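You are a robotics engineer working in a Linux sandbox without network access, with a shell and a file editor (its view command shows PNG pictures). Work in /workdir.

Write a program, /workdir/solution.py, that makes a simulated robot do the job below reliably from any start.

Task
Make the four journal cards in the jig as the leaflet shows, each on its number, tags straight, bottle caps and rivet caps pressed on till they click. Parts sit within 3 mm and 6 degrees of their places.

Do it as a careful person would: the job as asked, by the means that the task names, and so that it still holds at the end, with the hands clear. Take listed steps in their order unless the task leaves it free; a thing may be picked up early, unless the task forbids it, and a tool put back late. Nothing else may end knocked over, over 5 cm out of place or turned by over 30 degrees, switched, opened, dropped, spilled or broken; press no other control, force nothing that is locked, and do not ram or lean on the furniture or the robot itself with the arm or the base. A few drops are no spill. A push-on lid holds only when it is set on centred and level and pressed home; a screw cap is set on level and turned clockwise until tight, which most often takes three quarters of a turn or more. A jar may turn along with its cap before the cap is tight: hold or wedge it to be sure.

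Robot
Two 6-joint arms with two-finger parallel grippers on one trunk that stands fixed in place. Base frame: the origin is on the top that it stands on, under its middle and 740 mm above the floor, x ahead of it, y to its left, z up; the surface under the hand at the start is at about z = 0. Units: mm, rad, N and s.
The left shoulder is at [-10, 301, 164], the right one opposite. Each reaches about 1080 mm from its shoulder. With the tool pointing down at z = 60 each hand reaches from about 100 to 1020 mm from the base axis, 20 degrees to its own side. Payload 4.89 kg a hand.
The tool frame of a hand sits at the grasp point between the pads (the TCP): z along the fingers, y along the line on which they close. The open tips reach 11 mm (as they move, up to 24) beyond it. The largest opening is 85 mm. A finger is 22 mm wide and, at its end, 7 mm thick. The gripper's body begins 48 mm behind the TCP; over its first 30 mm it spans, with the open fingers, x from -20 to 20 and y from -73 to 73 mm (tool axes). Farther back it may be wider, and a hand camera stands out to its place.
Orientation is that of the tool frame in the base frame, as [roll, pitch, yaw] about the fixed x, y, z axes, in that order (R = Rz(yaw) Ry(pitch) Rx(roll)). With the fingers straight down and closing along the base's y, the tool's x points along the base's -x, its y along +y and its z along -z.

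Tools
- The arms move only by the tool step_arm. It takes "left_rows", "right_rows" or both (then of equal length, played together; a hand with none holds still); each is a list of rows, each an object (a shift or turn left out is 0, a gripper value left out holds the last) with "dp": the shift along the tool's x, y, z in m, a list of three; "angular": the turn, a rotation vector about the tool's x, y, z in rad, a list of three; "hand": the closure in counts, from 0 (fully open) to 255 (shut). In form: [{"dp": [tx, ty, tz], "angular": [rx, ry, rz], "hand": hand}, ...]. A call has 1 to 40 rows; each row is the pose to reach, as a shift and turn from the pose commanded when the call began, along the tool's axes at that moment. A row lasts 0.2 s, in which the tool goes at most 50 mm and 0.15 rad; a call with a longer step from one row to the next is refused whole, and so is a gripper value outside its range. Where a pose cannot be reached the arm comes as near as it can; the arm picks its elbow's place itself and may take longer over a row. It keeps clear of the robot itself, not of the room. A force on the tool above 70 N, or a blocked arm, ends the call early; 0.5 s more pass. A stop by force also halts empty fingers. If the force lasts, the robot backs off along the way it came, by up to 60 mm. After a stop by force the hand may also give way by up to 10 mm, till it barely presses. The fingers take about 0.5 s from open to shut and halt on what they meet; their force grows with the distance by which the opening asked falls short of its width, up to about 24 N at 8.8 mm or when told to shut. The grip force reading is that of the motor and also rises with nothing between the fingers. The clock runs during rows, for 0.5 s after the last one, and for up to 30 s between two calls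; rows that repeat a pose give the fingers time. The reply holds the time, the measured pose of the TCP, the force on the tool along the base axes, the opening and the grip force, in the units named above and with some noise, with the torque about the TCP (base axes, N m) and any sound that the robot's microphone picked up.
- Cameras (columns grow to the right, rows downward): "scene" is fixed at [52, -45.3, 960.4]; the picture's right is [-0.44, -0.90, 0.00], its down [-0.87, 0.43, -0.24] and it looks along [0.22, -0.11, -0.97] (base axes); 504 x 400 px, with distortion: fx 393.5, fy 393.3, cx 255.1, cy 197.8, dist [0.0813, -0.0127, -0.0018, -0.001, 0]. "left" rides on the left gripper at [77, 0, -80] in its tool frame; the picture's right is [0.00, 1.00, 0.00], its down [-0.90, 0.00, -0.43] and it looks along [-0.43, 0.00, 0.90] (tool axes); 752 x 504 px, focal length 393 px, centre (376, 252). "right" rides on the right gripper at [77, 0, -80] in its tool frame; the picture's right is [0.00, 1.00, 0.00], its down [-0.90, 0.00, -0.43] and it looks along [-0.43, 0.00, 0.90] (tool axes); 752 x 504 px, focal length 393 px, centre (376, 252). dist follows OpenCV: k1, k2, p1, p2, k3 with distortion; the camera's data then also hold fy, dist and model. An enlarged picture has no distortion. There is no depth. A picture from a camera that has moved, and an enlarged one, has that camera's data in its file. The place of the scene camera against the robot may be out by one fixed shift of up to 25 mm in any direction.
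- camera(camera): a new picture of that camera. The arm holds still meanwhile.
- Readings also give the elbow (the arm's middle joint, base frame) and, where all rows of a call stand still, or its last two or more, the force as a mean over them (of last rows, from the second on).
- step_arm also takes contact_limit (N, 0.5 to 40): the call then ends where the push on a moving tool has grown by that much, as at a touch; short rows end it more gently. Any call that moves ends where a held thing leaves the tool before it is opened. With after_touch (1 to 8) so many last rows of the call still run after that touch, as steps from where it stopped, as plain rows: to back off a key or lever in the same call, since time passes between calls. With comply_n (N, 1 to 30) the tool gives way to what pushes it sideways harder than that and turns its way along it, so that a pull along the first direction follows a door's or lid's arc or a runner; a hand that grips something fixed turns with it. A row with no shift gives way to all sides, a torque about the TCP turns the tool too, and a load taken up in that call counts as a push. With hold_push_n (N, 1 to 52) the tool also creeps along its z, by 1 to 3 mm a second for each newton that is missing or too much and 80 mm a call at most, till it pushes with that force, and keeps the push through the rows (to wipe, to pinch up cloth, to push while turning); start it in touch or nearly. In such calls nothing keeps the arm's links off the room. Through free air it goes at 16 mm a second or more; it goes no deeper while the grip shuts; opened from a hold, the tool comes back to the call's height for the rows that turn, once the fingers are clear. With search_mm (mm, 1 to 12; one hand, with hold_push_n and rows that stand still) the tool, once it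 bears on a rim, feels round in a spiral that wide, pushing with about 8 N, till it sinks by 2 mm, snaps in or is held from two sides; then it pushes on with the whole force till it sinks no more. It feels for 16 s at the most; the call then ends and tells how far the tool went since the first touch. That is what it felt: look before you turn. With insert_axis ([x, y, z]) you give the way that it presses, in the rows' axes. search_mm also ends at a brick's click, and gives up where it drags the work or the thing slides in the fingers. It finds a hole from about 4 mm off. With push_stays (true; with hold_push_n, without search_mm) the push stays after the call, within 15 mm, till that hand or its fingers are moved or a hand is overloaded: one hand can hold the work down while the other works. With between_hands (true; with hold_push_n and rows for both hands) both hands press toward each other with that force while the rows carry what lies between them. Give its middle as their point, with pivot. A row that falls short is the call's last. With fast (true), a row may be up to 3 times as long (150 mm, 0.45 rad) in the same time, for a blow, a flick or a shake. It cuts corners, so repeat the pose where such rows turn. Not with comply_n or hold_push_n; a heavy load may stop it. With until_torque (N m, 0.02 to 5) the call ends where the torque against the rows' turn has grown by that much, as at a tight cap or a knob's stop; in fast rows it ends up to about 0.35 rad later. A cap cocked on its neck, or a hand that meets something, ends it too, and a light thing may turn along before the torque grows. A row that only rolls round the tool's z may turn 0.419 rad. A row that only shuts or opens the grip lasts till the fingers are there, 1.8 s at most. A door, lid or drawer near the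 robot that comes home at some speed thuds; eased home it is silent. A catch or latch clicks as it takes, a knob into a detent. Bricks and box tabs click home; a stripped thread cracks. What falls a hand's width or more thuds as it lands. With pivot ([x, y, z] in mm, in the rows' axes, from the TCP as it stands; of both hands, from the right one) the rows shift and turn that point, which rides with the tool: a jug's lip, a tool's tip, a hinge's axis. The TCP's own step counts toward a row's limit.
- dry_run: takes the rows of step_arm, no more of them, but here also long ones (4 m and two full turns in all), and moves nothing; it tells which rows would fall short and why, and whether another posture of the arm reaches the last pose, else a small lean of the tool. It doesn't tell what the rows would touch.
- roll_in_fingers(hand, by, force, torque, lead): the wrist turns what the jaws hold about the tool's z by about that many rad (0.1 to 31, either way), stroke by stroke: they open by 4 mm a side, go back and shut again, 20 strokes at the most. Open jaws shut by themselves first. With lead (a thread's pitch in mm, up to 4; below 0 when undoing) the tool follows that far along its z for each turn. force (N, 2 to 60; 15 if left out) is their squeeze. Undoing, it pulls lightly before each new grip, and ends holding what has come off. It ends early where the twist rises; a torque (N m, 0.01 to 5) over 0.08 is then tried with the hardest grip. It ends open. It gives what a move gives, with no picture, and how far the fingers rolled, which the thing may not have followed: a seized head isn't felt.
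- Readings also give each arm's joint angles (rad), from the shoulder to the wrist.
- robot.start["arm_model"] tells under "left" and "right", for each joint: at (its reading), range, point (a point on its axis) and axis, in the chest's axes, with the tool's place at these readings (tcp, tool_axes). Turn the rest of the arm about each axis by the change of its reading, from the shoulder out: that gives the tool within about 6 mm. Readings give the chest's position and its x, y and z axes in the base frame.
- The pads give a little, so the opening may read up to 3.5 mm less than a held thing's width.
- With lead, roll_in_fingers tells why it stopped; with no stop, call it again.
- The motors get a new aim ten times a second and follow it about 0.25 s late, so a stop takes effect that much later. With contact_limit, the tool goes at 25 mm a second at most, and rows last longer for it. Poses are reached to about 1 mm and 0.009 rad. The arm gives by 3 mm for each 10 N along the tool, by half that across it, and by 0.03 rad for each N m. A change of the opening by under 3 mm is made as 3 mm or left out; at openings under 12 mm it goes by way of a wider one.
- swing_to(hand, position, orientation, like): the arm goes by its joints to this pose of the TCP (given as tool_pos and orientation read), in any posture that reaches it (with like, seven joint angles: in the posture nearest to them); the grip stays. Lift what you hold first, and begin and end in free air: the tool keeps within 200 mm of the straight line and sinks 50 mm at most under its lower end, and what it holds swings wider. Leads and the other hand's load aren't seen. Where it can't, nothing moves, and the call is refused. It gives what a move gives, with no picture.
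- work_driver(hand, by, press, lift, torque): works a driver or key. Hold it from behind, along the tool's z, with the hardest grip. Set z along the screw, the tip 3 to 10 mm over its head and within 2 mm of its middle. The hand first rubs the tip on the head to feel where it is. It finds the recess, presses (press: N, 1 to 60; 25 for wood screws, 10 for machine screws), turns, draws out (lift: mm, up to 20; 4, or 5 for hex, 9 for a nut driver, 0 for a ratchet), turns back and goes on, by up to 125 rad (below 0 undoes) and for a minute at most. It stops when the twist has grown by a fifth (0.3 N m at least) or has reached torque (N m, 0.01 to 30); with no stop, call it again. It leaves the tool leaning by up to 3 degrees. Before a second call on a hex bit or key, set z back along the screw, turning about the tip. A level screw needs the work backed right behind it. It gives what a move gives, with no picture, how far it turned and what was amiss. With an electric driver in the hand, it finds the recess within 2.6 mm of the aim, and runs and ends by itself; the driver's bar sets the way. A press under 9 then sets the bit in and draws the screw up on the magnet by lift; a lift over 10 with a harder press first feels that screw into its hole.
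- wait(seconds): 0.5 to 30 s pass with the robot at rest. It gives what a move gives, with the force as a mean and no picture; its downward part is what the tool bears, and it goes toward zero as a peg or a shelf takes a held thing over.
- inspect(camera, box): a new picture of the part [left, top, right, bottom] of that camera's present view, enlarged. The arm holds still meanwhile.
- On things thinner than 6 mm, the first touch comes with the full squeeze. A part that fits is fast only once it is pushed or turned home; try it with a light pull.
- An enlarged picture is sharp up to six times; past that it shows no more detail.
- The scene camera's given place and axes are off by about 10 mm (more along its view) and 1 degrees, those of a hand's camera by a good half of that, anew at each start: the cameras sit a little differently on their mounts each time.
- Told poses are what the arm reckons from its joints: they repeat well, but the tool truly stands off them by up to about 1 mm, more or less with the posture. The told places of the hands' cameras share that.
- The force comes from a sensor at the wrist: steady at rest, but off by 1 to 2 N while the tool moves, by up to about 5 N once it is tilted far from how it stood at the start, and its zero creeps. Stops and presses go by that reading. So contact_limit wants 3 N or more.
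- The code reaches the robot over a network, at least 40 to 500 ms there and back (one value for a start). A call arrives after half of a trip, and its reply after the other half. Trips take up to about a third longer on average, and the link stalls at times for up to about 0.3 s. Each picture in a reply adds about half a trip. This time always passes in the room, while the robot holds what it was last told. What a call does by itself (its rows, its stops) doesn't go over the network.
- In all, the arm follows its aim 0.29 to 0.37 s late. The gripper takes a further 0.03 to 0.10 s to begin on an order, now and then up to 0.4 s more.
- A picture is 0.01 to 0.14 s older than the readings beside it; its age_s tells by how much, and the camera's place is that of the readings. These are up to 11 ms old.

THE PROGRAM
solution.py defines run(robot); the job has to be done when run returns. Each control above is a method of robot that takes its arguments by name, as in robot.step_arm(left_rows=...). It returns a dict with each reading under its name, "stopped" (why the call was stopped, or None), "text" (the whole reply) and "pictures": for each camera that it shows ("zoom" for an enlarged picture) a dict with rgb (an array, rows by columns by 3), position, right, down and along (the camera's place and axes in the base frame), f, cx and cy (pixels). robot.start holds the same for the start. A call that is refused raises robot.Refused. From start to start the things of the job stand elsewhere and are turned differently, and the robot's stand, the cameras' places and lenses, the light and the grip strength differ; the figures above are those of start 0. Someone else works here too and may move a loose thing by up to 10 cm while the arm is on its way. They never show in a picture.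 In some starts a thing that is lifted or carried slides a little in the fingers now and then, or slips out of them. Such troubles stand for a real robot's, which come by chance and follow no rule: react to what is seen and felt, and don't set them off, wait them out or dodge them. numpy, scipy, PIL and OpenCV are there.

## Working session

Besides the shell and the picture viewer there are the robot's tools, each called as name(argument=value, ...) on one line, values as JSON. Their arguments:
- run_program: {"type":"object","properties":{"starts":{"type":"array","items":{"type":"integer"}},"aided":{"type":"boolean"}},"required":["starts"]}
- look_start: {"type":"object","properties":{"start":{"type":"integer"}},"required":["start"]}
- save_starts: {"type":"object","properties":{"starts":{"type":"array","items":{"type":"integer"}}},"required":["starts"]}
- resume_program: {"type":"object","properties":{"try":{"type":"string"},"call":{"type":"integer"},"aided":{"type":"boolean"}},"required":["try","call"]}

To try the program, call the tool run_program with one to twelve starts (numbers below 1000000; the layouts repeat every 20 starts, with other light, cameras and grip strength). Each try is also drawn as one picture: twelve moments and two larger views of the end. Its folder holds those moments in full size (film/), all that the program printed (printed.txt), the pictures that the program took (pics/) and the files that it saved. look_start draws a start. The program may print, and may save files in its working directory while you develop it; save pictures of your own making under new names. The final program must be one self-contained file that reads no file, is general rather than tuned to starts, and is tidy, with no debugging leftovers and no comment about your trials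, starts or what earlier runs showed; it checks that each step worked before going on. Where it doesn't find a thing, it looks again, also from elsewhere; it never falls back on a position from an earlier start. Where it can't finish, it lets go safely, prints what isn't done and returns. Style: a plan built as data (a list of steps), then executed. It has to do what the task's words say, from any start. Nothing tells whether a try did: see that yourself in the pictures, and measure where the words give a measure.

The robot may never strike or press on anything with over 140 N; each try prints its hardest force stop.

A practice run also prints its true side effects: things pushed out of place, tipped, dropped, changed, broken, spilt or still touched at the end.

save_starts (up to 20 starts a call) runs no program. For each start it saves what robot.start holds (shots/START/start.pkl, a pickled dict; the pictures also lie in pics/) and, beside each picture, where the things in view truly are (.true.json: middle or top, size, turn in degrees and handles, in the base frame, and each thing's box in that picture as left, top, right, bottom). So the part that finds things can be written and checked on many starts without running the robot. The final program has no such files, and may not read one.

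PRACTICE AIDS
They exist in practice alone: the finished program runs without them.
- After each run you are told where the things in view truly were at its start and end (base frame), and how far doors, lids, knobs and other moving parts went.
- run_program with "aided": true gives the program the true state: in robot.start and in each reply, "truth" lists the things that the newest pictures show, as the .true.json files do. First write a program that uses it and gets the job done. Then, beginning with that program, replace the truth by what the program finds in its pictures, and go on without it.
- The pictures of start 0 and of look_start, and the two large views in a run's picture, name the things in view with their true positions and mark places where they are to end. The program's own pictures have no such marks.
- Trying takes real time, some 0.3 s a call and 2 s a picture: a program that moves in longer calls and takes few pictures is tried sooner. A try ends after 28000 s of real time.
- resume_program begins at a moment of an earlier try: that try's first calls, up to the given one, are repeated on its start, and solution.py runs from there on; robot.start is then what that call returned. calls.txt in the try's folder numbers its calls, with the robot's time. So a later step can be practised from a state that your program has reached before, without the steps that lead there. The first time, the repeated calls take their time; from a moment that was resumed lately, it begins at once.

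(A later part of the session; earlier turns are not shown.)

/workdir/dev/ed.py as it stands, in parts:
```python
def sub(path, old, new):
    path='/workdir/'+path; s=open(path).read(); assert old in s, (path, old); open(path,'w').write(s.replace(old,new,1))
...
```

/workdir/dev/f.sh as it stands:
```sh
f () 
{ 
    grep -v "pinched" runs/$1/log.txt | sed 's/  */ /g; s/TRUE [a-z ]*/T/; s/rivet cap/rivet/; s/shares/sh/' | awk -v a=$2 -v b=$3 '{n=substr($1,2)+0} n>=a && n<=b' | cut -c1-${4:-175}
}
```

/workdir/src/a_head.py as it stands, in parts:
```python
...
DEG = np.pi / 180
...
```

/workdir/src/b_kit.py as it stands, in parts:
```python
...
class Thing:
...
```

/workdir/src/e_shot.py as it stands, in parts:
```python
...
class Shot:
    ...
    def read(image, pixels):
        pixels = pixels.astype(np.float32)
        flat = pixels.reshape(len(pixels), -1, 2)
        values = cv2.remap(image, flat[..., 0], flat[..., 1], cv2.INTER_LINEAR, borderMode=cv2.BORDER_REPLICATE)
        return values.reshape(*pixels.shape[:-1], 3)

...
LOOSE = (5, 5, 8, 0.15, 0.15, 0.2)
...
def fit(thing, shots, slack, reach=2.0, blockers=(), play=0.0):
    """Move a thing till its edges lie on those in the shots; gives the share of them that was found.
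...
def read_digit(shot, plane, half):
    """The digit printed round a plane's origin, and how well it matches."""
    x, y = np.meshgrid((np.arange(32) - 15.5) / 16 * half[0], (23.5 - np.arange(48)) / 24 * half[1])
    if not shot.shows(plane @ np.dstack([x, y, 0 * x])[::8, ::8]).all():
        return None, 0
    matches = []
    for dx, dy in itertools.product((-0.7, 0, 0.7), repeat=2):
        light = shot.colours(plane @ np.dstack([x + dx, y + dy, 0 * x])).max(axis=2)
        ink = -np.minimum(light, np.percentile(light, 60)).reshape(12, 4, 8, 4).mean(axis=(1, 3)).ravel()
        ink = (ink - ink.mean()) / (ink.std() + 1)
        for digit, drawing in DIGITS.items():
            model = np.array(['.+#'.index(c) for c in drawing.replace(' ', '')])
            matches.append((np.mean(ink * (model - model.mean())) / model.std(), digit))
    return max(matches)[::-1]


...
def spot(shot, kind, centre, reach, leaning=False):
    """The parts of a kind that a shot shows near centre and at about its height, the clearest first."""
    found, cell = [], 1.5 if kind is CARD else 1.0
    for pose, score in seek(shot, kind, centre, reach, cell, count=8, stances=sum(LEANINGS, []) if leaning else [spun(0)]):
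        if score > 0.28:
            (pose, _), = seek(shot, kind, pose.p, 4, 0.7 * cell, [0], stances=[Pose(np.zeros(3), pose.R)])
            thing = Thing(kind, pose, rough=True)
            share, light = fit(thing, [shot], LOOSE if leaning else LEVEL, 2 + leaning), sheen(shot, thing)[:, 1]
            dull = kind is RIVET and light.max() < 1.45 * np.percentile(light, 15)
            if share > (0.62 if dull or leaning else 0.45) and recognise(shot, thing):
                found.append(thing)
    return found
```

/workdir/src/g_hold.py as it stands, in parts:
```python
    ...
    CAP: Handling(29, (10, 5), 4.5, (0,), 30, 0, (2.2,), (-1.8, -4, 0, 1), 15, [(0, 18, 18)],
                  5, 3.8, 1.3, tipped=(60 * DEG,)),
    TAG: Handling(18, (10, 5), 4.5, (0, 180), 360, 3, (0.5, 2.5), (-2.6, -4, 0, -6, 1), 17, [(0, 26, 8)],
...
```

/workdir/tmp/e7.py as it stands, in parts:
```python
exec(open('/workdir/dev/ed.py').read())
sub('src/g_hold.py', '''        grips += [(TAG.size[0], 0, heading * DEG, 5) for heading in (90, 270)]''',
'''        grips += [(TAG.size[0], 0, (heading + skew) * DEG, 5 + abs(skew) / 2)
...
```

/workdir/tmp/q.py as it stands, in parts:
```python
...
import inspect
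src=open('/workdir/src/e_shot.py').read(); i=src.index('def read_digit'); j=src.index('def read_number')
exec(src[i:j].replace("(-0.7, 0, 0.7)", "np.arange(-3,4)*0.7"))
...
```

```bash
cd /workdir && cat > tmp/e8.py <<'EOF'
exec(open('/workdir/dev/ed.py').read())
sub('src/g_hold.py', "tipped=(60 * DEG,)", "tipped=(60 * DEG, 66 * DEG)")
sub('src/e_shot.py', "itertools.product((-0.7, 0, 0.7), repeat=2)", "itertools.product(np.arange(-3, 4) * 0.7, repeat=2)")
sub('src/e_shot.py', """            thing = Thing(kind, pose, rough=True)
""", """            thing = Thing(kind, pose, rough=True)
            if leaning:
                fit(thing, [shot], LOOSE, max(3, kind.radius / 7))
""")
EOF
python tmp/e8.py; . dev/f.sh; f 035_start17 241 290 200 | grep -v "feel 4" | uniq | head -30; f 035_start17 371 465 200 | grep -v "feel 4" | uniq | head; echo; f 035_start6 252 336 200 | grep -v "feel 4" | uniq | head -20; grep -o "crown[^;]*" runs/035_start17/printed.txt | head -3; grep END runs/035_start17/log.txt | head -3
```

```text
[241 408s] seated True [-0.3 0.53 0. ] yaw -0.5 tilt 0.0 share 0.95 shot 70 T[290.0, -194.0, 25.0] yaw -90.0 tilt 0
[241 408s] == bottle cap on card 8 
[241 408s] choose left cost -0.1 lean 0 cam down yaw 60 depth -1.8 at 0 open 39 direct [ 384.45 -402.69 15. ] cpu 0.1
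[245 413s] locate True bottle cap [ 383.97 -403.43 15. ] yaw -89.9 tilt 0.0 was [ 384.45 -402.69 15. ] sh [0.81, 0.8, 0.77] 13 shots [71, 72] T[316.0, -404.0, 19.0] yaw -90.0 tilt 0
[255 426s] INJECTED drop of bottle cap at [361.3, -190.0, 102.7] 
[255 426s] !! TROUBLE Dropped the bottle cap is not in the fingers | gap 25.2 at [ 361.3 -190. 102.7]
[262 440s] search failed
[262 440s] choose left cost -0.8 lean 0 cam down yaw 0 depth -1.8 at 0 open 39 direct [ 316.53 -402.64 15. ] cpu 0.1
[266 445s] locate True bottle cap [ 316.13 -403.87 15. ] yaw -89.9 tilt 0.0 was [ 316.53 -402.64 15. ] sh [0.87, 0.87, 0.87] 329 shots [76, 77] T[316.0, -404.0, 19.0] yaw -90.0 tilt 0
[278 470s] base card 8 [ 381.22 -104.04 20. ] yaw -90.0 tilt 0.0 moved [ 0.15 -0.38 -0. ] share 0.98 shots [78, 79]
[278 470s] gauge d_tool [-0.52 0.02 -0. ] rot [-2.22 -1.19 -0.69] sh [0.76, 0.85, 0.92] shot 79 carried [380.89 -83.54 60.3 ] yaw -89.7 tilt 2.4 T[382.0, -83.0, 65.0] yaw -90.0 tilt 2
[285 480s] seated True [0.07 0.02 1.3 ] yaw -0.5 tilt 0.0 share 0.77 shot 80 T[382.0, -84.0, 32.0] yaw -91.0 tilt 0
[288 486s] heard snap
[288 486s] feel 20 True settled [-0.32 0.24 -0.03] 1 end [-0.12 -0.66 13.07] z 58.1 F [-0.2 0.4 2. ]
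[289 488s] == bottle cap on card 5 
[289 488s] choose left cost 2.6 lean 6 cam down yaw 90 depth -1.8 at 4 open 39 direct [ 452.51 -402.71 15. ] cpu 0.1
[371 631s] == bottle cap on card 9 
[381 654s] locate False bottle cap [ 265.27 -141.23 23. ] yaw -0.5 tilt 49.0 was [ 265.27 -141.23 23. ] sh [0.47, 0.46, 0.45] 193 shots [109, 110] T[289.0, -85.0, 30.0] yaw -90.0 tilt 0
[385 667s] locate False bottle cap [ 265.25 -179.78 23. ] yaw 0.3 tilt 49.1 was [ 265.25 -179.78 23. ] sh [0.54, 0.53, 0.52] 193 shots [111, 112] T[289.0, -85.0, 30.0] yaw -90.0 tilt 0
[389 685s] locate False bottle cap [ 265.18 -226.5 23. ] yaw 0.1 tilt 49.1 was [ 265.18 -226.5 23. ] sh [0.53, 0.53, 0.53] 229 shots [113, 114] T[289.0, -85.0, 30.0] yaw -90.0 tilt 0
[393 703s] locate False bottle cap [ 265.3 -199.4 23. ] yaw -0.4 tilt 49.1 was [ 265.3 -199.4 23. ] sh [0.62, 0.54, 0.52] 208 shots [115, 116] T[289.0, -85.0, 30.0] yaw -90.0 tilt 0
[398 722s] locate False bottle cap [ 265.21 -247.82 23. ] yaw 0.2 tilt 49.1 was [ 265.21 -247.82 23. ] sh [0.76, 0.56, 0.51] 196 shots [117, 118] T[289.0, -85.0, 30.0] yaw -90.0 tilt 0
[402 736s] locate False bottle cap [ 265.83 -140.06 23. ] yaw -0.2 tilt 49.0 was [ 265.83 -140.06 23. ] sh [0.48, 0.47, 0.46] 188 shots [119, 120] T[289.0, -85.0, 30.0] yaw -90.0 tilt 0
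[406 749s] locate False bottle cap [ 265.82 -180.06 23. ] yaw 0.1 tilt 49.1 was [ 265.82 -180.06 23. ] sh [0.58, 0.53, 0.52] 194 shots [121, 122] T[289.0, -85.0, 30.0] yaw -90.0 tilt 0
[410 767s] locate False bottle cap [ 265.8 -207.97 23. ] yaw 0.0 tilt 49.1 was [ 265.8 -207.97 23. ] sh [0.56, 0.56, 0.54] 244 shots [123, 124] T[289.0, -85.0, 30.0] yaw -90.0 tilt 0
[414 786s] locate False bottle cap [ 265.73 -240.94 23. ] yaw 0.0 tilt 49.1 was [ 265.73 -240.94 23. ] sh [0.61, 0.49, 0.48] 218 shots [125, 126] T[289.0, -85.0, 30.0] yaw -90.0 tilt 0

[252 462s] seated True [ 0.88 0.05 -0. ] yaw -0.3 tilt 0.0 share 0.94 shot 74 T[289.0, -195.0, 25.0] yaw -90.0 tilt 0
[252 462s] == bottle cap on card 8 
[252 462s] choose left cost -0.8 lean 0 cam down yaw -116 depth -1.8 at 0 open 39 direct [ 381.74 -394.26 15. ] cpu 0.0
[256 467s] locate True bottle cap [ 381.8 -395.56 15. ] yaw -85.9 tilt 0.0 was [ 381.74 -394.26 15. ] sh [0.72, 0.72, 0.71] 13 shots [75, 76] T[246.0, -406.0, 19.0] yaw -86.0 tilt 0
[264 480s] INJECTED drop of bottle cap at [380.2, -83.6, 81.8] thud, thud, thud
[264 480s] !! TROUBLE Dropped the bottle cap is not in the fingers | gap 24.4 at [380.2 -83.6 81.8]
[265 486s] == card 8 review
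[269 492s] locate True card 8 [ 380.55 -103.28 20. ] yaw -90.1 tilt 0.0 was [ 380.67 -103.02 20. ] sh [0.88, 0.82, 0.82] 9 shots [78, 79] T[381.0, -104.0, 26.0] yaw -90.0 tilt 0
[269 492s] seated True [-1.89 -1.35 -0. ] yaw -0.0 tilt 0.0 share 0.88 shot 79 T[381.0, -104.0, 26.0] yaw -90.0 tilt 0
[275 506s] locate False bottle cap [ 363.06 -125.7 23. ] yaw 1.2 tilt 49.0 was [ 363.06 -125.7 23. ] sh [0.48, 0.46, 0.45] 201 shots [81, 82] T[246.0, -406.0, 19.0] yaw -86.0 tilt 0
[279 516s] locate False bottle cap [ 336.58 -133.84 12. ] yaw -0.0 tilt 45.9 was [ 336.58 -133.84 12. ] sh [0.45, 0.45, 0.44] 182 shots [83, 84] T[246.0, -406.0, 19.0] yaw -86.0 tilt 0
[283 526s] locate False bottle cap [ 336.64 -114.18 12. ] yaw 0.3 tilt 45.9 was [ 336.64 -114.18 12. ] sh [0.47, 0.44, 0.44] 182 shots [85, 86] T[246.0, -406.0, 19.0] yaw -86.0 tilt 0
[287 536s] locate False bottle cap [336.66 -98.45 12. ] yaw -0.0 tilt 45.9 was [336.66 -98.45 12. ] sh [0.4, 0.4, 0.39] 177 shots [87, 88] T[246.0, -406.0, 19.0] yaw -86.0 tilt 0
[291 546s] locate False bottle cap [336.68 -73.25 12. ] yaw 0.2 tilt 45.9 was [336.68 -73.25 12. ] sh [0.51, 0.44, 0.43] 184 shots [89, 90] T[246.0, -406.0, 19.0] yaw -86.0 tilt 0
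[295 556s] locate False bottle cap [ 337.4 -133.64 12. ] yaw -0.0 tilt 45.9 was [ 337.4 -133.64 12. ] sh [0.45, 0.44, 0.44] 181 shots [91, 92] T[246.0, -406.0, 19.0] yaw -86.0 tilt 0
[299 566s] locate False bottle cap [ 363.75 -130.59 23. ] yaw 0.6 tilt 49.0 was [ 363.75 -130.59 23. ] sh [0.49, 0.45, 0.45] 208 shots [93, 94] T[246.0, -406.0, 19.0] yaw -86.0 tilt 0
[303 576s] locate False bottle cap [337.47 -73.92 12. ] yaw 0.1 tilt 45.9 was [337.47 -73.92 12. ] sh [0.51, 0.42, 0.42] 182 shots [95, 96] T[246.0, -406.0, 19.0] yaw -86.0 tilt 0
[307 590s] locate False bottle cap [366.15 -76.12 26. ] yaw -0.3 tilt 49.0 was [366.15 -76.12 26. ] sh [0.49, 0.45, 0.42] 187 shots [97, 98] T[246.0, -406.0, 19.0] yaw -86.0 tilt 0
[311 600s] search failed
[311 600s] choose left cost -0.9 lean 0 cam up yaw 154 depth -1.8 at 0 open 39 direct [ 314.09 -399.24 15. ] cpu 0.1
```

```bash
cd /workdir && . dev/f.sh; f 035_start8 508 1025 170 | grep -v "feel 4\|gauge\| base " | uniq | cut -c1-170 | head -130
```

```text
[508 1079s] seated True [-0.15 0.43 0. ] yaw -0.6 tilt 0.0 share 0.62 shot 132 T[275.0, -428.0, 25.0] yaw -91.0 tilt 0
[508 1079s] == tag on card 9 
[508 1079s] choose right cost 4.5 lean 6 cam down yaw -94 depth -2.6 at -3 open 28 direct [ 430.7 -163.42 17. ] cpu 0.2
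[513 1092s] locate True tag [ 430.8 -163.8 17. ] yaw -94.1 tilt 0.0 was [ 430.7 -163.42 17. ] sh [0.95, 0.92, 0.92] 5 shots [133, 134] T[431.0, -164.0, 19.0] yaw -94.0 ti
[521 1105s] INJECTED drop of tag at [396.7, -354.5, 97.0] 
[521 1105s] !! TROUBLE Dropped the tag is not in the fingers | gap 14.0 at [ 396.7 -354.5 97. ]
[524 1116s] LANDED wish tag [411.0, -320.0, 8.0] yaw -92.0 tilt 19 [0.0, 15.0]
[528 1122s] locate True tag [ 411.46 -319.78 6.74] yaw -91.7 tilt 18.9 was [ 412.06 -319.51 0. ] sh [0.97, 0.97, 0.97] 93 shots [136, 137] T[411.0, -320.0, 8.0] yaw -92.0
[528 1122s] search found tag [ 411.46 -319.78 6.74] yaw -91.7 tilt 18.9 T[411.0, -320.0, 8.0] yaw -92.0 tilt 19 shot 137
[528 1122s] choose right cost 14.6 lean 37 cam down yaw -91 depth -2.3 at -4 open 28 direct [ 411.46 -319.78 6.74] cpu 0.3
[532 1142s] locate True tag [ 411.16 -320.94 7.06] yaw -91.6 tilt 18.2 was [ 411.46 -319.78 6.74] sh [0.96, 0.96, 0.96] 91 shots [138, 139] T[411.0, -320.0, 8.0] yaw -92.
[537 1170s] STOP stopped in row 11 (right hand): the held thing left the tool; the commanded pose is now the measured one
[537 1170s] heard thud
[537 1170s] !! TROUBLE Dropped the tag is not in the fingers | gap 13.2 at [ 274.5 -494.5 125.7]
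[538 1172s] == card 9 review
[542 1184s] locate True card 9 [ 289.2 -514.6 20. ] yaw -90.1 tilt 0.0 was [ 289.22 -515.14 20. ] sh [0.96, 0.96, 0.96] 3 shots [140, 141] T[289.0, -514.0, 26.0] yaw -90.
[542 1184s] seated True [-0.04 -0.06 0. ] yaw -0.1 tilt 0.0 share 0.96 shot 141 T[289.0, -514.0, 26.0] yaw -90.0 tilt 0
[551 1232s] locate True tag [ 192.78 -514.03 3. ] yaw -90.2 tilt 180.0 was [ 193.12 -514.08 0. ] sh [0.96, 0.96, 0.96] 5 shots [144, 145] T[192.0, -514.0, 2.0] yaw -90.0 
[551 1232s] search found tag [ 192.78 -514.03 3. ] yaw -90.2 tilt 180.0 T[192.0, -514.0, 2.0] yaw -90.0 tilt 180 shot 145
[551 1232s] choose right cost 3.8 lean 33 cam down yaw -37 depth 0.8 at 1 open 0 HAUL [-56.57 -56.57 0. ] [ 192.78 -514.03 3. ] cpu 19.2
[555 1257s] locate True tag [ 192.65 -514.21 3. ] yaw -90.2 tilt 180.0 was [ 192.78 -514.03 3. ] sh [0.97, 0.97, 0.97] 5 shots [146, 147] T[192.0, -514.0, 2.0] yaw -90.0 
[572 1297s] dragged [-56.57 -56.57 0. ] to [ 136.25 -571.51 3. ]
[576 1310s] locate True tag [ 143.67 -561.21 3. ] yaw -86.7 tilt 180.0 was [ 136.25 -571.51 3. ] sh [0.94, 0.94, 0.94] 5 shots [148, 149] T[143.0, -561.0, 2.0] yaw -87.0 
[576 1310s] choose right cost 1.5 lean 32 cam down yaw -116 depth 2.4 at 0 open 0 HAUL [-10. -17.32 0. ] [ 143.67 -561.21 3. ] cpu 17.7
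[581 1342s] locate True tag [ 143.26 -560.86 3. ] yaw -86.7 tilt 180.0 was [ 143.67 -561.21 3. ] sh [0.97, 0.94, 0.94] 5 shots [150, 151] T[143.0, -561.0, 2.0] yaw -87.0 
[589 1360s] dragged [-10. -17.32 0. ] to [ 133.16 -577.86 3. ]
[593 1372s] locate True tag [ 134.01 -574.74 3. ] yaw -89.8 tilt 180.0 was [ 133.16 -577.86 3. ] sh [0.97, 0.97, 0.97] 5 shots [152, 153] T[134.0, -574.0, 2.0] yaw -90.0 
[593 1372s] choose right cost 1.6 lean 31 cam down yaw -70 depth 0.3 at 2 open 0 HAUL [-17.32 -10. 0. ] [ 134.01 -574.74 3. ] cpu 17.1
[597 1396s] locate True tag [ 133.72 -574.54 3. ] yaw -89.8 tilt 180.0 was [ 134.01 -574.74 3. ] sh [0.94, 0.94, 0.94] 5 shots [154, 155] T[134.0, -574.0, 2.0] yaw -90.0 
[607 1418s] dragged [-17.32 -10. 0. ] to [ 116.82 -584.54 3. ]
[611 1430s] locate True tag [ 120.54 -582.17 3. ] yaw -89.4 tilt 180.0 was [ 116.82 -584.54 3. ] sh [0.97, 0.97, 0.97] 5 shots [156, 157] T[120.0, -582.0, 2.0] yaw -89.0 
[611 1430s] choose right cost 1.0 lean 31 cam down yaw -50 depth 2.2 at 1 open 0 HAUL [-14.14 -14.14 0. ] [ 120.54 -582.17 3. ] cpu 17.7
[615 1455s] locate True tag [ 120.3 -582.1 3. ] yaw -89.3 tilt 180.0 was [ 120.54 -582.17 3. ] sh [0.9, 0.87, 0.87] 5 shots [158, 159] T[120.0, -582.0, 2.0] yaw -89.0 til
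[621 1470s] dragged [-14.14 -14.14 0. ] to [ 106. -596.4 3. ]
[625 1483s] locate True tag [ 110.02 -592.71 3. ] yaw -88.8 tilt 180.0 was [ 106. -596.4 3. ] sh [0.94, 0.94, 0.94] 5 shots [160, 161] T[110.0, -592.0, 2.0] yaw -89.0 til
[625 1483s] choose right cost 1.6 lean 31 cam up yaw 131 depth 2.0 at 2 open 0 HAUL [-19.32 5.18 0. ] [ 110.02 -592.71 3. ] cpu 17.6
[629 1511s] locate True tag [ 110.16 -592.49 3. ] yaw -88.9 tilt 180.0 was [ 110.02 -592.71 3. ] sh [0.95, 0.95, 0.95] 5 shots [162, 163] T[110.0, -592.0, 2.0] yaw -89.0 
[635 1526s] dragged [-19.32 5.18 0. ] to [ 91.36 -586.89 3. ]
[639 1537s] locate True tag [ 95.65 -588.2 3. ] yaw -89.3 tilt 180.0 was [ 91.36 -586.89 3. ] sh [0.94, 0.92, 0.92] 5 shots [164, 165] T[96.0, -588.0, 2.0] yaw -89.0 tilt
[639 1537s] choose right cost 0.5 lean 32 cam up yaw 158 depth 2.1 at 1 open 0 HAUL [ -5.18 -19.32 0. ] [ 95.65 -588.2 3. ] cpu 16.2
[643 1565s] locate True tag [ 95.67 -588.28 3. ] yaw -89.4 tilt 180.0 was [ 95.65 -588.2 3. ] sh [0.92, 0.92, 0.92] 5 shots [166, 167] T[96.0, -588.0, 2.0] yaw -89.0 tilt
[653 1586s] dragged [ -5.18 -19.32 0. ] to [ 90.27 -608.48 3. ]
[657 1596s] locate True tag [ 92.22 -602.25 3. ] yaw -89.4 tilt 180.0 was [ 90.27 -608.48 3. ] sh [0.94, 0.94, 0.94] 5 shots [168, 169] T[92.0, -602.0, 2.0] yaw -89.0 til
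[657 1596s] choose right cost 0.5 lean 28 cam up yaw 141 depth 1.8 at 0 open 0 HAUL [-19.32 -5.18 0. ] [ 92.22 -602.25 3. ] cpu 15.5
[661 1622s] locate True tag [ 92.32 -602.12 3. ] yaw -89.4 tilt 180.0 was [ 92.22 -602.25 3. ] sh [0.96, 0.95, 0.95] 5 shots [170, 171] T[92.0, -602.0, 2.0] yaw -89.0 til
[667 1638s] dragged [-19.32 -5.18 0. ] to [ 73.22 -607.82 3. ]
[671 1647s] locate True tag [ 77.38 -606.15 3. ] yaw -89.8 tilt 180.0 was [ 73.22 -607.82 3. ] sh [0.95, 0.94, 0.94] 5 shots [172, 173] T[78.0, -606.0, 2.0] yaw -90.0 til
[671 1647s] choose right cost 0.5 lean 27 cam down yaw -42 depth 1.9 at -0 open 0 HAUL [-19.32 -5.18 0. ] [ 77.38 -606.15 3. ] cpu 14.8
[675 1668s] locate True tag [ 77.28 -606. 3. ] yaw -89.8 tilt 180.0 was [ 77.38 -606.15 3. ] sh [0.87, 0.87, 0.87] 5 shots [174, 175] T[78.0, -606.0, 2.0] yaw -90.0 tilt 
[681 1683s] dragged [-19.32 -5.18 0. ] to [ 58.28 -611.5 3. ]
[685 1694s] locate True tag [ 63.26 -609.85 3. ] yaw -90.6 tilt 180.0 was [ 58.28 -611.5 3. ] sh [0.93, 0.93, 0.93] 5 shots [176, 177] T[63.0, -610.0, 2.0] yaw -91.0 tilt
[685 1694s] choose right cost 91.4 lean 12 cam down yaw -91 depth -3.0 at 11 open 28 grounded RELAY 180>180 [ 63.26 -609.85 3. ] cpu 7.6
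[689 1708s] locate True tag [ 63.19 -609.52 3. ] yaw -90.6 tilt 180.0 was [ 63.26 -609.85 3. ] sh [0.91, 0.89, 0.89] 5 shots [178, 179] T[63.0, -610.0, 2.0] yaw -91.0 til
[694 1721s] landing [ 430.7 -163.42 20. ] yaw -94.1 tilt 180.0
[699 1745s] STOP stopped in row 20 (right hand): the held thing left the tool; the commanded pose is now the measured one
[705 1756s] locate True tag [ 441.29 -164.75 17.38] yaw -93.9 tilt 146.9 was [ 431.03 -162.99 20.12] sh [0.95, 0.95, 0.88] 89 shots [180, 181] T[440.0, -164.0, 15.0] yaw 
[705 1756s] choose right cost 77.4 lean 33 cam up yaw 176 depth -8.5 at -0 open 48 grounded RELAY 180>180 [ 441.29 -164.75 17.38] cpu 6.0
[709 1783s] locate True tag [ 439.51 -164.02 12. ] yaw -94.2 tilt 180.0 was [ 441.29 -164.75 17.38] sh [0.68, 0.68, 0.67] 13 shots [182, 183] T[440.0, -164.0, 15.0] yaw -
[709 1783s] choose right cost 75.5 lean 0 cam up yaw 176 depth -3.0 at -0 open 48 grounded RELAY 180>180 [ 439.51 -164.02 12. ] cpu 4.3
[713 1794s] locate True tag [ 440.58 -164.3 17.41] yaw -94.2 tilt 144.9 was [ 439.51 -164.02 12. ] sh [0.9, 0.9, 0.9] 247 shots [184, 185] T[440.0, -164.0, 15.0] yaw -94.
[713 1794s] choose right cost 78.2 lean 35 cam up yaw 176 depth -8.8 at -0 open 48 grounded RELAY 180>180 [ 440.58 -164.3 17.41] cpu 6.8
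[717 1830s] locate True tag [ 440.91 -164.49 17.41] yaw -94.2 tilt 145.0 was [ 440.58 -164.3 17.41] sh [0.93, 0.93, 0.87] 93 shots [186, 187] T[440.0, -164.0, 15.0] yaw -
[723 1856s] landing [ 430.7 -163.42 20. ] yaw -94.1 tilt 180.0
[724 1862s] STOP stopped in row 8 (right hand): the held thing left the tool; the commanded pose is now the measured one
[724 1862s] !! TROUBLE Dropped the tag is not in the fingers | gap 33.5 at [ 429.7 -163.1 81.8]
[731 1874s] locate True tag [ 434.13 -163.19 20. ] yaw -95.2 tilt 180.0 was [ 441.27 -161.41 9. ] sh [0.96, 0.95, 0.95] 9 shots [189, 190] T[434.0, -163.0, 19.0] yaw -95.
[731 1874s] search found tag [ 434.13 -163.19 20. ] yaw -95.2 tilt 180.0 T[434.0, -163.0, 19.0] yaw -95.0 tilt 180 shot 190
[731 1874s] choose right cost 57.1 lean 60 cam up yaw 85 depth -5.6 at 9 open 28 RELAY 180>74 [ 434.13 -163.19 20. ] cpu 10.3
[735 1893s] locate True tag [ 433.91 -163.32 20. ] yaw -95.2 tilt 180.0 was [ 434.13 -163.19 20. ] sh [0.95, 0.95, 0.95] 5 shots [191, 192] T[434.0, -163.0, 19.0] yaw -95
[741 1908s] landing [ 450. -716.14 20.16] yaw 90.0 tilt 74.0
[750 1937s] locate True tag [ 450.59 -700.6 0.78] yaw 88.6 tilt 0.0 was [ 449.88 -716.26 20.3 ] sh [0.99, 0.99, 0.87] 11 shots [193, 194] T[450.0, -701.0, 2.0] yaw 89.0 t
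[750 1937s] choose right cost 14.4 lean 0 cam down yaw 89 depth -0.0 at -6 open 28 grounded direct [ 450.59 -700.6 0.78] cpu 0.2
[754 1944s] locate True tag [ 449.98 -700.76 0. ] yaw 88.6 tilt 0.0 was [ 450.59 -700.6 0.78] sh [0.84, 0.84, 0.84] 5 shots [195, 196] T[450.0, -701.0, 2.0] yaw 89.0 tilt
[772 1982s] seated True [ 0. 0.24 -0. ] yaw 0.1 tilt 0.0 share 0.95 shot 199 T[274.0, -537.0, 25.0] yaw -90.0 tilt 0
[772 1982s] == rivet on card 8 
[776 1992s] locate True rivet [ 466.27 -489.47 -0. ] yaw 0.3 tilt 0.0 was [ 466.72 -489.57 4. ] sh [0.96, 0.96, 0.65] 52 shots [200, 201] T[442.0, -665.0, 5.0] yaw -108.0
[776 1992s] choose right cost -0.9 lean 0 cam down yaw 170 depth -0.0 at 0 open 21 grounded direct [ 466.27 -489.47 -0. ] cpu 0.1
[780 1998s] locate True rivet [ 466.07 -489.79 -0. ] yaw 0.3 tilt 0.0 was [ 466.27 -489.47 -0. ] sh [0.95, 0.95, 0.68] 52 shots [202, 203] T[442.0, -665.0, 5.0] yaw -108.
[789 2015s] INJECTED drop of rivet at [354.5, -476.0, 106.2] 
[789 2015s] !! TROUBLE Dropped the rivet is not in the fingers | gap 4.1 at [ 354.5 -476. 106.2]
[796 2036s] locate True rivet [ 372.37 -525.69 6.5 ] yaw 160.3 tilt 90.0 was [ 364.91 -523.27 26. ] sh [0.78, 0.64, 0.64] 864 shots [205, 206] T[442.0, -665.0, 5.0] yaw -
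[796 2036s] search found rivet [ 372.37 -525.69 6.5 ] yaw 160.3 tilt 90.0 T[442.0, -665.0, 5.0] yaw -108.0 tilt 0 shot 206
[796 2036s] !! TROUBLE Trouble neither hand can get at the rivet | gap 85.3 at [ 397.1 -523.6 177.3]
[800 2081s] locate True rivet [ 212.26 -425.46 -0. ] yaw -0.4 tilt 0.0 was [ 214.18 -425.94 4. ] sh [0.89, 0.89, 0.46] 52 shots [207, 208] T[212.0, -425.0, 5.0] yaw -17.0
[800 2081s] choose left cost 5.7 lean 6 cam down yaw 30 depth 0.0 at 2 open 21 grounded direct [ 212.26 -425.46 -0. ] cpu 1.6
[807 2102s] locate True rivet [ 212.55 -424.78 -0. ] yaw -0.4 tilt 0.0 was [ 212.26 -425.46 -0. ] sh [0.91, 0.91, 0.8] 52 shots [209, 210] T[212.0, -425.0, 5.0] yaw -17.0
[825 2136s] seated True [-0.47 -0.6 1.9 ] yaw 120.5 tilt 0.0 share 0.89 shot 213 T[366.0, -416.0, 33.0] yaw 14.0 tilt 0
[830 2153s] heard snap
[830 2153s] feel 20 True settled [ 0.04 0.08 -0.43] 1 end [ 0.74 -0.02 13.07] z 60.1 F [-1.6 -0.6 0.2]
[831 2154s] == rivet on card 5 
[835 2165s] locate True rivet [ 460.13 -622.43 -0. ] yaw 1.2 tilt 0.0 was [ 459.51 -623.17 4. ] sh [0.95, 0.95, 0.63] 52 shots [214, 215] T[442.0, -665.0, 5.0] yaw -108.0
[835 2165s] choose right cost -0.8 lean 0 cam down yaw 71 depth -0.0 at 0 open 21 grounded direct [ 460.13 -622.43 -0. ] cpu 0.1
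[839 2172s] locate True rivet [ 459.96 -622.34 -0. ] yaw 1.2 tilt 0.0 was [ 460.13 -622.43 -0. ] sh [0.94, 0.94, 0.71] 52 shots [216, 217] T[442.0, -665.0, 5.0] yaw -108.
[856 2205s] seated True [0.61 0.79 1.9 ] yaw 0.8 tilt 0.0 share 0.94 shot 220 T[367.0, -416.0, 31.0] yaw 14.0 tilt 0
[859 2212s] heard snap
[859 2212s] feel 20 True settled [-0.53 -0.44 0.37] 1 end [-0.73 -0.34 13.07] z 60.1 F [-2.1 -0.3 -0.1]
[860 2214s] == rivet on card 3 
[864 2219s] locate True rivet [ 441.99 -664.91 0. ] yaw 0.6 tilt 0.0 was [ 441.6 -665.39 4. ] sh [0.96, 0.96, 0.77] 52 shots [221, 222] T[442.0, -665.0, 5.0] yaw -108.0 t
[864 2219s] choose right cost 3.7 lean 6 cam down yaw 81 depth -0.0 at 0 open 21 grounded direct [ 441.99 -664.91 0. ] cpu 2.2
[868 2230s] locate True rivet [ 442.07 -664.7 0. ] yaw 0.6 tilt 0.0 was [ 441.99 -664.91 0. ] sh [0.89, 0.89, 0.8] 52 shots [223, 224] T[442.0, -665.0, 5.0] yaw -108.0 ti
[889 2270s] seated False [ 0. -2.09 1.9 ] yaw 0.7 tilt 0.0 share 0.96 shot 228 T[274.0, -416.0, 33.0] yaw 161.0 tilt 0
[893 2285s] locate True rivet [ 275.15 -415.79 36. ] yaw 93.6 tilt 180.0 was [ 274.81 -416.07 27.9 ] sh [0.88, 0.88, 0.82] 52 shots [229, 230] T[274.0, -416.0, 33.0] yaw 
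[893 2285s] seated False [-0.27 -1.75 10. ] yaw -176.8 tilt 180.0 share 0.88 shot 230 T[274.0, -416.0, 33.0] yaw 161.0 tilt 0
[893 2285s] !! TROUBLE Trouble the rivet did not settle in its place | gap 84.8 at [ 306.9 -416.3 179. ]
[893 2285s] == card 3 review
[897 2297s] locate True card 3 [ 289.41 -404.74 20. ] yaw -90.1 tilt 0.0 was [ 291.83 -404.95 20. ] sh [0.77, 0.77, 0.76] 13 shots [231, 232] T[289.0, -405.0, 26.0] yaw -
[897 2297s] seated True [ 0.55 -0.95 -0. ] yaw -0.3 tilt 0.0 share 0.76 shot 232 T[289.0, -405.0, 26.0] yaw -90.0 tilt 0
[897 2297s] seated False [ 0.08 0.76 10. ] yaw -176.3 tilt 180.0 share 0.76 shot 232 T[274.0, -416.0, 33.0] yaw 161.0 tilt 0
[897 2297s] choose right cost 49.6 lean 45 cam up yaw 154 depth -10.0 at -8 open 21 grounded RELAY 180>90 [ 275.15 -415.79 36. ] cpu 21.3
[901 2326s] locate True rivet [ 274.95 -416.23 36. ] yaw 93.6 tilt 180.0 was [ 275.15 -415.79 36. ] sh [0.93, 0.93, 0.87] 52 shots [233, 234] T[274.0, -416.0, 33.0] yaw 1
[901 2326s] seated False [ 0.52 0.56 10. ] yaw -176.3 tilt 180.0 share 0.93 shot 234 T[274.0, -416.0, 33.0] yaw 161.0 tilt 0
[910 2345s] landing [ 470. -530.71 10.07] yaw -0.0 tilt 90.0
[921 2395s] locate True rivet [ 471.01 -524.42 10. ] yaw 29.9 tilt 180.0 was [ 470.31 -530.72 10.14] sh [0.92, 0.92, 0.66] 52 shots [235, 236] T[471.0, -524.0, 5.0] yaw -
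[921 2395s] choose right cost 50.5 lean 45 cam down yaw 90 depth -10.0 at 8 open 21 grounded RELAY 180>90 [ 471.01 -524.42 10. ] cpu 18.8
[925 2423s] locate True rivet [ 471.25 -525.28 10. ] yaw 29.9 tilt 180.0 was [ 471.01 -524.42 10. ] sh [0.91, 0.91, 0.72] 52 shots [237, 238] T[471.0, -524.0, 5.0] yaw -1
[930 2437s] landing [ 470. -420.71 9.77] yaw -0.0 tilt 90.0
[940 2481s] locate True rivet [ 472.1 -422.56 6.5 ] yaw -80.0 tilt 90.0 was [ 470.23 -421.73 9.8 ] sh [0.97, 0.97, 0.89] 52 shots [239, 240] T[472.0, -417.0, 7.0] yaw 180
[940 2481s] choose right cost 20.9 lean 37 cam down yaw 90 depth -6.5 at -20 open 21 grounded RELAY 90>22 [ 472.1 -422.56 6.5 ] cpu 18.5
[944 2508s] locate True rivet [ 472.1 -422.13 6.5 ] yaw -96.7 tilt 90.0 was [ 472.1 -422.56 6.5 ] sh [0.97, 0.97, 0.97] 52 shots [241, 242] T[472.0, -417.0, 7.0] yaw 180.
[953 2528s] landing [ 431.62 -626.64 5.15] yaw 150.0 tilt 22.0
[962 2573s] locate True rivet [ 433.22 -628.19 -0. ] yaw 150.1 tilt 0.0 was [ 431.48 -626.83 4.99] sh [0.96, 0.96, 0.69] 52 shots [243, 244] T[433.0, -628.0, 5.0] yaw 171
[962 2573s] choose right cost 4.0 lean 6 cam down yaw -30 depth -0.0 at -3 open 21 grounded direct [ 433.22 -628.19 -0. ] cpu 2.7
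[966 2583s] locate True rivet [ 433.06 -628.41 -0. ] yaw 150.1 tilt 0.0 was [ 433.22 -628.19 -0. ] sh [0.93, 0.93, 0.71] 52 shots [245, 246] T[433.0, -628.0, 5.0] yaw 171
[984 2617s] seated True [-0.03 0.29 1.9 ] yaw -109.6 tilt 0.0 share 0.96 shot 249 T[274.0, -416.0, 33.0] yaw 176.0 tilt 0
[989 2638s] heard snap
[989 2638s] feel 20 True settled [0.47 0.01 0.17] 1 end [ 0.47 -0.39 12.97] z 60.0 F [-0.6 2.3 2.1]
[990 2640s] == rivet on card 9 
[996 2659s] locate True rivet [ 369.31 -529.99 34.94] yaw -91.5 tilt 116.6 was [ 372.37 -525.69 6.5 ] sh [0.68, 0.67, 0.64] 416 shots [250, 251] T[367.0, -416.0, 31.0] ya
[996 2659s] choose right cost 5.0 lean 0 cam up yaw 107 depth 5.8 at -29 open 0 HAUL [ 34.64 -20. 0. ] [ 369.31 -529.99 34.94] cpu 25.5
[1000 2697s] locate True rivet [ 366.93 -526.37 26. ] yaw 88.5 tilt 0.0 was [ 369.31 -529.99 34.94] sh [0.91, 0.91, 0.84] 52 shots [252, 253] T[367.0, -416.0, 31.0] yaw 1
```

```bash
cd /workdir && . dev/f.sh; f 035_start19 295 400 200 | uniq | head -60
```

```text
[295 472s] == bottle cap on card 3 
[295 472s] choose left cost 1.2 lean 0 cam up yaw -1 depth -1.8 at 0 open 39 direct [ 253.95 -410.52 15. ] cpu 0.1
[299 476s] locate True bottle cap [ 253.9 -410.56 15. ] yaw -90.7 tilt 0.0 was [ 253.95 -410.52 15. ] sh [0.8, 0.79, 0.78] 13 shots [84, 85] T[253.0, -411.0, 19.0] yaw -91.0 tilt 0
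[305 486s] feel 4 False settled [ 0.5 -0.14 0.11] 5 end [0.4 0.06 0.01] z 36.8 F [-0.6 -0.1 0. ]
[311 495s] base card 3 [ 289.1 -103.38 20. ] yaw -89.9 tilt 0.0 moved [ 0.22 -0.14 0. ] share 0.97 shots [86, 87]
[311 495s] gauge d_tool [-1.9 -0.82 0.01] rot [ 0. -0. 0.4] sh [0.78, 0.84, 0.86] shot 87 carried [287.65 -82.45 59.7 ] yaw -90.3 tilt 0.1 T[289.0, -83.0, 66.0] yaw -105.0 tilt 3
[315 502s] feel 4.5 False settled [-0.22 -0.3 0.1 ] 3 end [0.58 0. 0.8 ] z 50.6 F [-0.9 -0.6 2.4]
[322 509s] locate True bottle cap [291.28 -82.79 29.13] yaw -89.2 tilt 17.3 was [289.3 -82.52 27.3 ] sh [0.85, 0.84, 0.84] 109 shots [89, 90] T[292.0, -83.0, 34.0] yaw -105.0 tilt 17
[322 509s] seated False [-0.58 2.22 3.13] yaw 0.7 tilt 17.3 share 0.82 shot 90 T[292.0, -83.0, 34.0] yaw -105.0 tilt 17
[322 509s] !! TROUBLE Trouble the bottle cap did not settle in its place | gap 85.3 at [321.6 -82.5 178.3]
[322 509s] == card 3 review
[326 516s] locate True card 3 [ 289.37 -103.24 20. ] yaw -89.9 tilt 0.0 was [ 289.1 -103.38 20. ] sh [0.97, 0.95, 0.95] 3 shots [91, 92] T[289.0, -104.0, 26.0] yaw -90.0 tilt 0
[326 516s] seated True [ 0.13 -0.19 0. ] yaw -0.0 tilt 0.0 share 0.97 shot 92 T[289.0, -104.0, 26.0] yaw -90.0 tilt 0
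[326 516s] seated False [-0.45 1.95 3.13] yaw 0.7 tilt 17.3 share 0.97 shot 92 T[292.0, -83.0, 34.0] yaw -105.0 tilt 17
[326 516s] choose left cost 7.7 lean 6 cam up yaw -150 depth -2.6 at -1 open 39 direct [291.28 -82.79 29.13] cpu 0.1
[330 525s] locate True bottle cap [291.56 -82.85 29.6 ] yaw -89.2 tilt 16.3 was [291.28 -82.79 29.13] sh [0.86, 0.86, 0.85] 109 shots [93, 94] T[292.0, -83.0, 34.0] yaw -105.0 tilt 17
[330 525s] seated False [-0.38 2.22 3.6 ] yaw 0.7 tilt 16.3 share 0.83 shot 94 T[292.0, -83.0, 34.0] yaw -105.0 tilt 17
[332 532s] feel 4 False settled [ 0.09 0.22 -0.2 ] 1 end [0.02 0.45 0.36] z 52.0 F [-0.8 -0.2 0.5]
[338 539s] base card 3 [ 288.56 -103.4 20. ] yaw -89.8 tilt 0.0 moved [-0.8 -0.17 0. ] share 0.74 shots [95, 96]
[338 539s] gauge d_tool [-0.51 1.07 0.11] rot [ 0. -0. 0.01] sh [0.79, 0.83, 0.9] shot 96 carried [283.93 -85.33 57.95] yaw -90.0 tilt 0.0 T[283.0, -86.0, 63.0] yaw -105.0 tilt 1
[344 548s] feel 4.5 False settled [0.02 0.57 0.15] 5 end [0.82 0.37 0.65] z 52.7 F [ 0. -1.1 1.3]
[347 551s] seated True [ 0.45 -0.06 1.3 ] yaw 0.4 tilt 0.0 share 0.86 shot 97 T[288.0, -85.0, 32.0] yaw -106.0 tilt 0
[350 557s] heard snap
[350 557s] feel 20 True settled [-0.01 -0.2 -0.03] 1 end [ 0.49 -0.7 13.37] z 58.4 F [-0.7 0.1 3.2]
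[351 558s] == bottle cap on card 9 
[351 558s] choose left cost 4.4 lean 6 cam down yaw 119 depth -1.8 at 3 open 39 direct [ 457.68 -413.17 15. ] cpu 0.2
[355 564s] locate True bottle cap [ 457.54 -412.76 15. ] yaw -90.7 tilt 0.0 was [ 457.68 -413.17 15. ] sh [0.8, 0.8, 0.79] 13 shots [98, 99] T[382.0, -195.0, 30.0] yaw -94.0 tilt 0
[357 569s] feel 4 False settled [-0.01 -0.26 -0.85] 1 end [-0.17 0.45 -1.11] z 36.7 F [-1. -0.5 0.9]
[363 578s] base card 9 [ 289.49 -212.68 20. ] yaw -90.0 tilt 0.0 moved [-0.17 0.11 0. ] share 0.97 shots [100, 101]
[363 578s] gauge d_tool [-1.11 -0.16 0.11] rot [-0.03 -0. -0.28] sh [0.72, 0.81, 0.88] shot 101 carried [ 289.57 -189.99 59.61] yaw -119.5 tilt 0.2 T[382.0, -195.0, 30.0] yaw -94.0 tilt 0
[369 586s] feel 4.5 False settled [0.09 0.69 0.41] 5 end [0.29 0.69 1.51] z 51.1 F [-0.8 0.1 2.9]
[376 600s] locate True bottle cap [ 289.69 -190.98 29.31] yaw -121.0 tilt 14.2 was [ 290.05 -191.91 27.3 ] sh [0.87, 0.85, 0.85] 98 shots [103, 104] T[382.0, -195.0, 30.0] yaw -94.0 tilt 0
[376 600s] seated False [-1.7 0.2 3.31] yaw -31.0 tilt 14.2 share 0.81 shot 104 T[382.0, -195.0, 30.0] yaw -94.0 tilt 0
[376 600s] !! TROUBLE Trouble the bottle cap did not settle in its place | gap 85.3 at [ 321.9 -192.3 177.1]
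[376 600s] == card 9 review
[380 611s] locate True card 9 [ 289.32 -213.11 20. ] yaw -89.9 tilt 0.0 was [ 289.49 -212.68 20. ] sh [0.78, 0.78, 0.78] 11 shots [105, 106] T[289.0, -214.0, 26.0] yaw -90.0 tilt 0
[380 611s] seated True [-0.16 -0.36 0. ] yaw -0.1 tilt 0.0 share 0.78 shot 106 T[289.0, -214.0, 26.0] yaw -90.0 tilt 0
[380 611s] seated False [-2.13 0.4 3.31] yaw -31.1 tilt 14.2 share 0.78 shot 106 T[382.0, -195.0, 30.0] yaw -94.0 tilt 0
[380 611s] choose left cost 5.9 lean 4 cam down yaw 89 depth -1.6 at -2 open 39 direct [ 289.69 -190.98 29.31] cpu 0.1
[384 618s] locate True bottle cap [ 289.97 -191.68 29.86] yaw -121.1 tilt 15.8 was [ 289.69 -190.98 29.31] sh [0.86, 0.86, 0.86] 100 shots [107, 108] T[382.0, -195.0, 30.0] yaw -94.0 tilt 0
[384 618s] seated False [-1.43 0.68 3.86] yaw -31.1 tilt 15.8 share 0.81 shot 108 T[382.0, -195.0, 30.0] yaw -94.0 tilt 0
[386 625s] feel 4 False settled [-0.09 0.32 -0.03] 1 end [ 0.14 0.15 -0.16] z 51.8 F [-0.5 -0.2 0.3]
[392 632s] base card 9 [ 289.67 -213.12 20. ] yaw -89.9 tilt 0.0 moved [ 0.34 -0.01 0. ] share 0.82 shots [109, 110]
[392 632s] gauge d_tool [0.37 0.38 0.08] rot [-0.13 0. 0.62] sh [0.88, 0.87, 0.87] shot 110 carried [ 293.23 -198.75 58.13] yaw -90.6 tilt 0.1 T[382.0, -195.0, 30.0] yaw -94.0 tilt 0
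[394 636s] feel 4.5 False settled [-0.18 -0.12 0.53] 1 end [-0.48 -0.12 0.53] z 51.9 F [-0.7 0.7 0.2]
[397 639s] seated True [ 0.25 -0.51 1.3 ] yaw 0.4 tilt 0.0 share 0.83 shot 111 T[382.0, -195.0, 30.0] yaw -94.0 tilt 0
[400 645s] heard snap
[400 645s] feel 20 True settled [ 0.27 0.42 -0.03] 1 end [ 0.77 -0.28 13.37] z 58.4 F [-0.5 0. 3. ]
```

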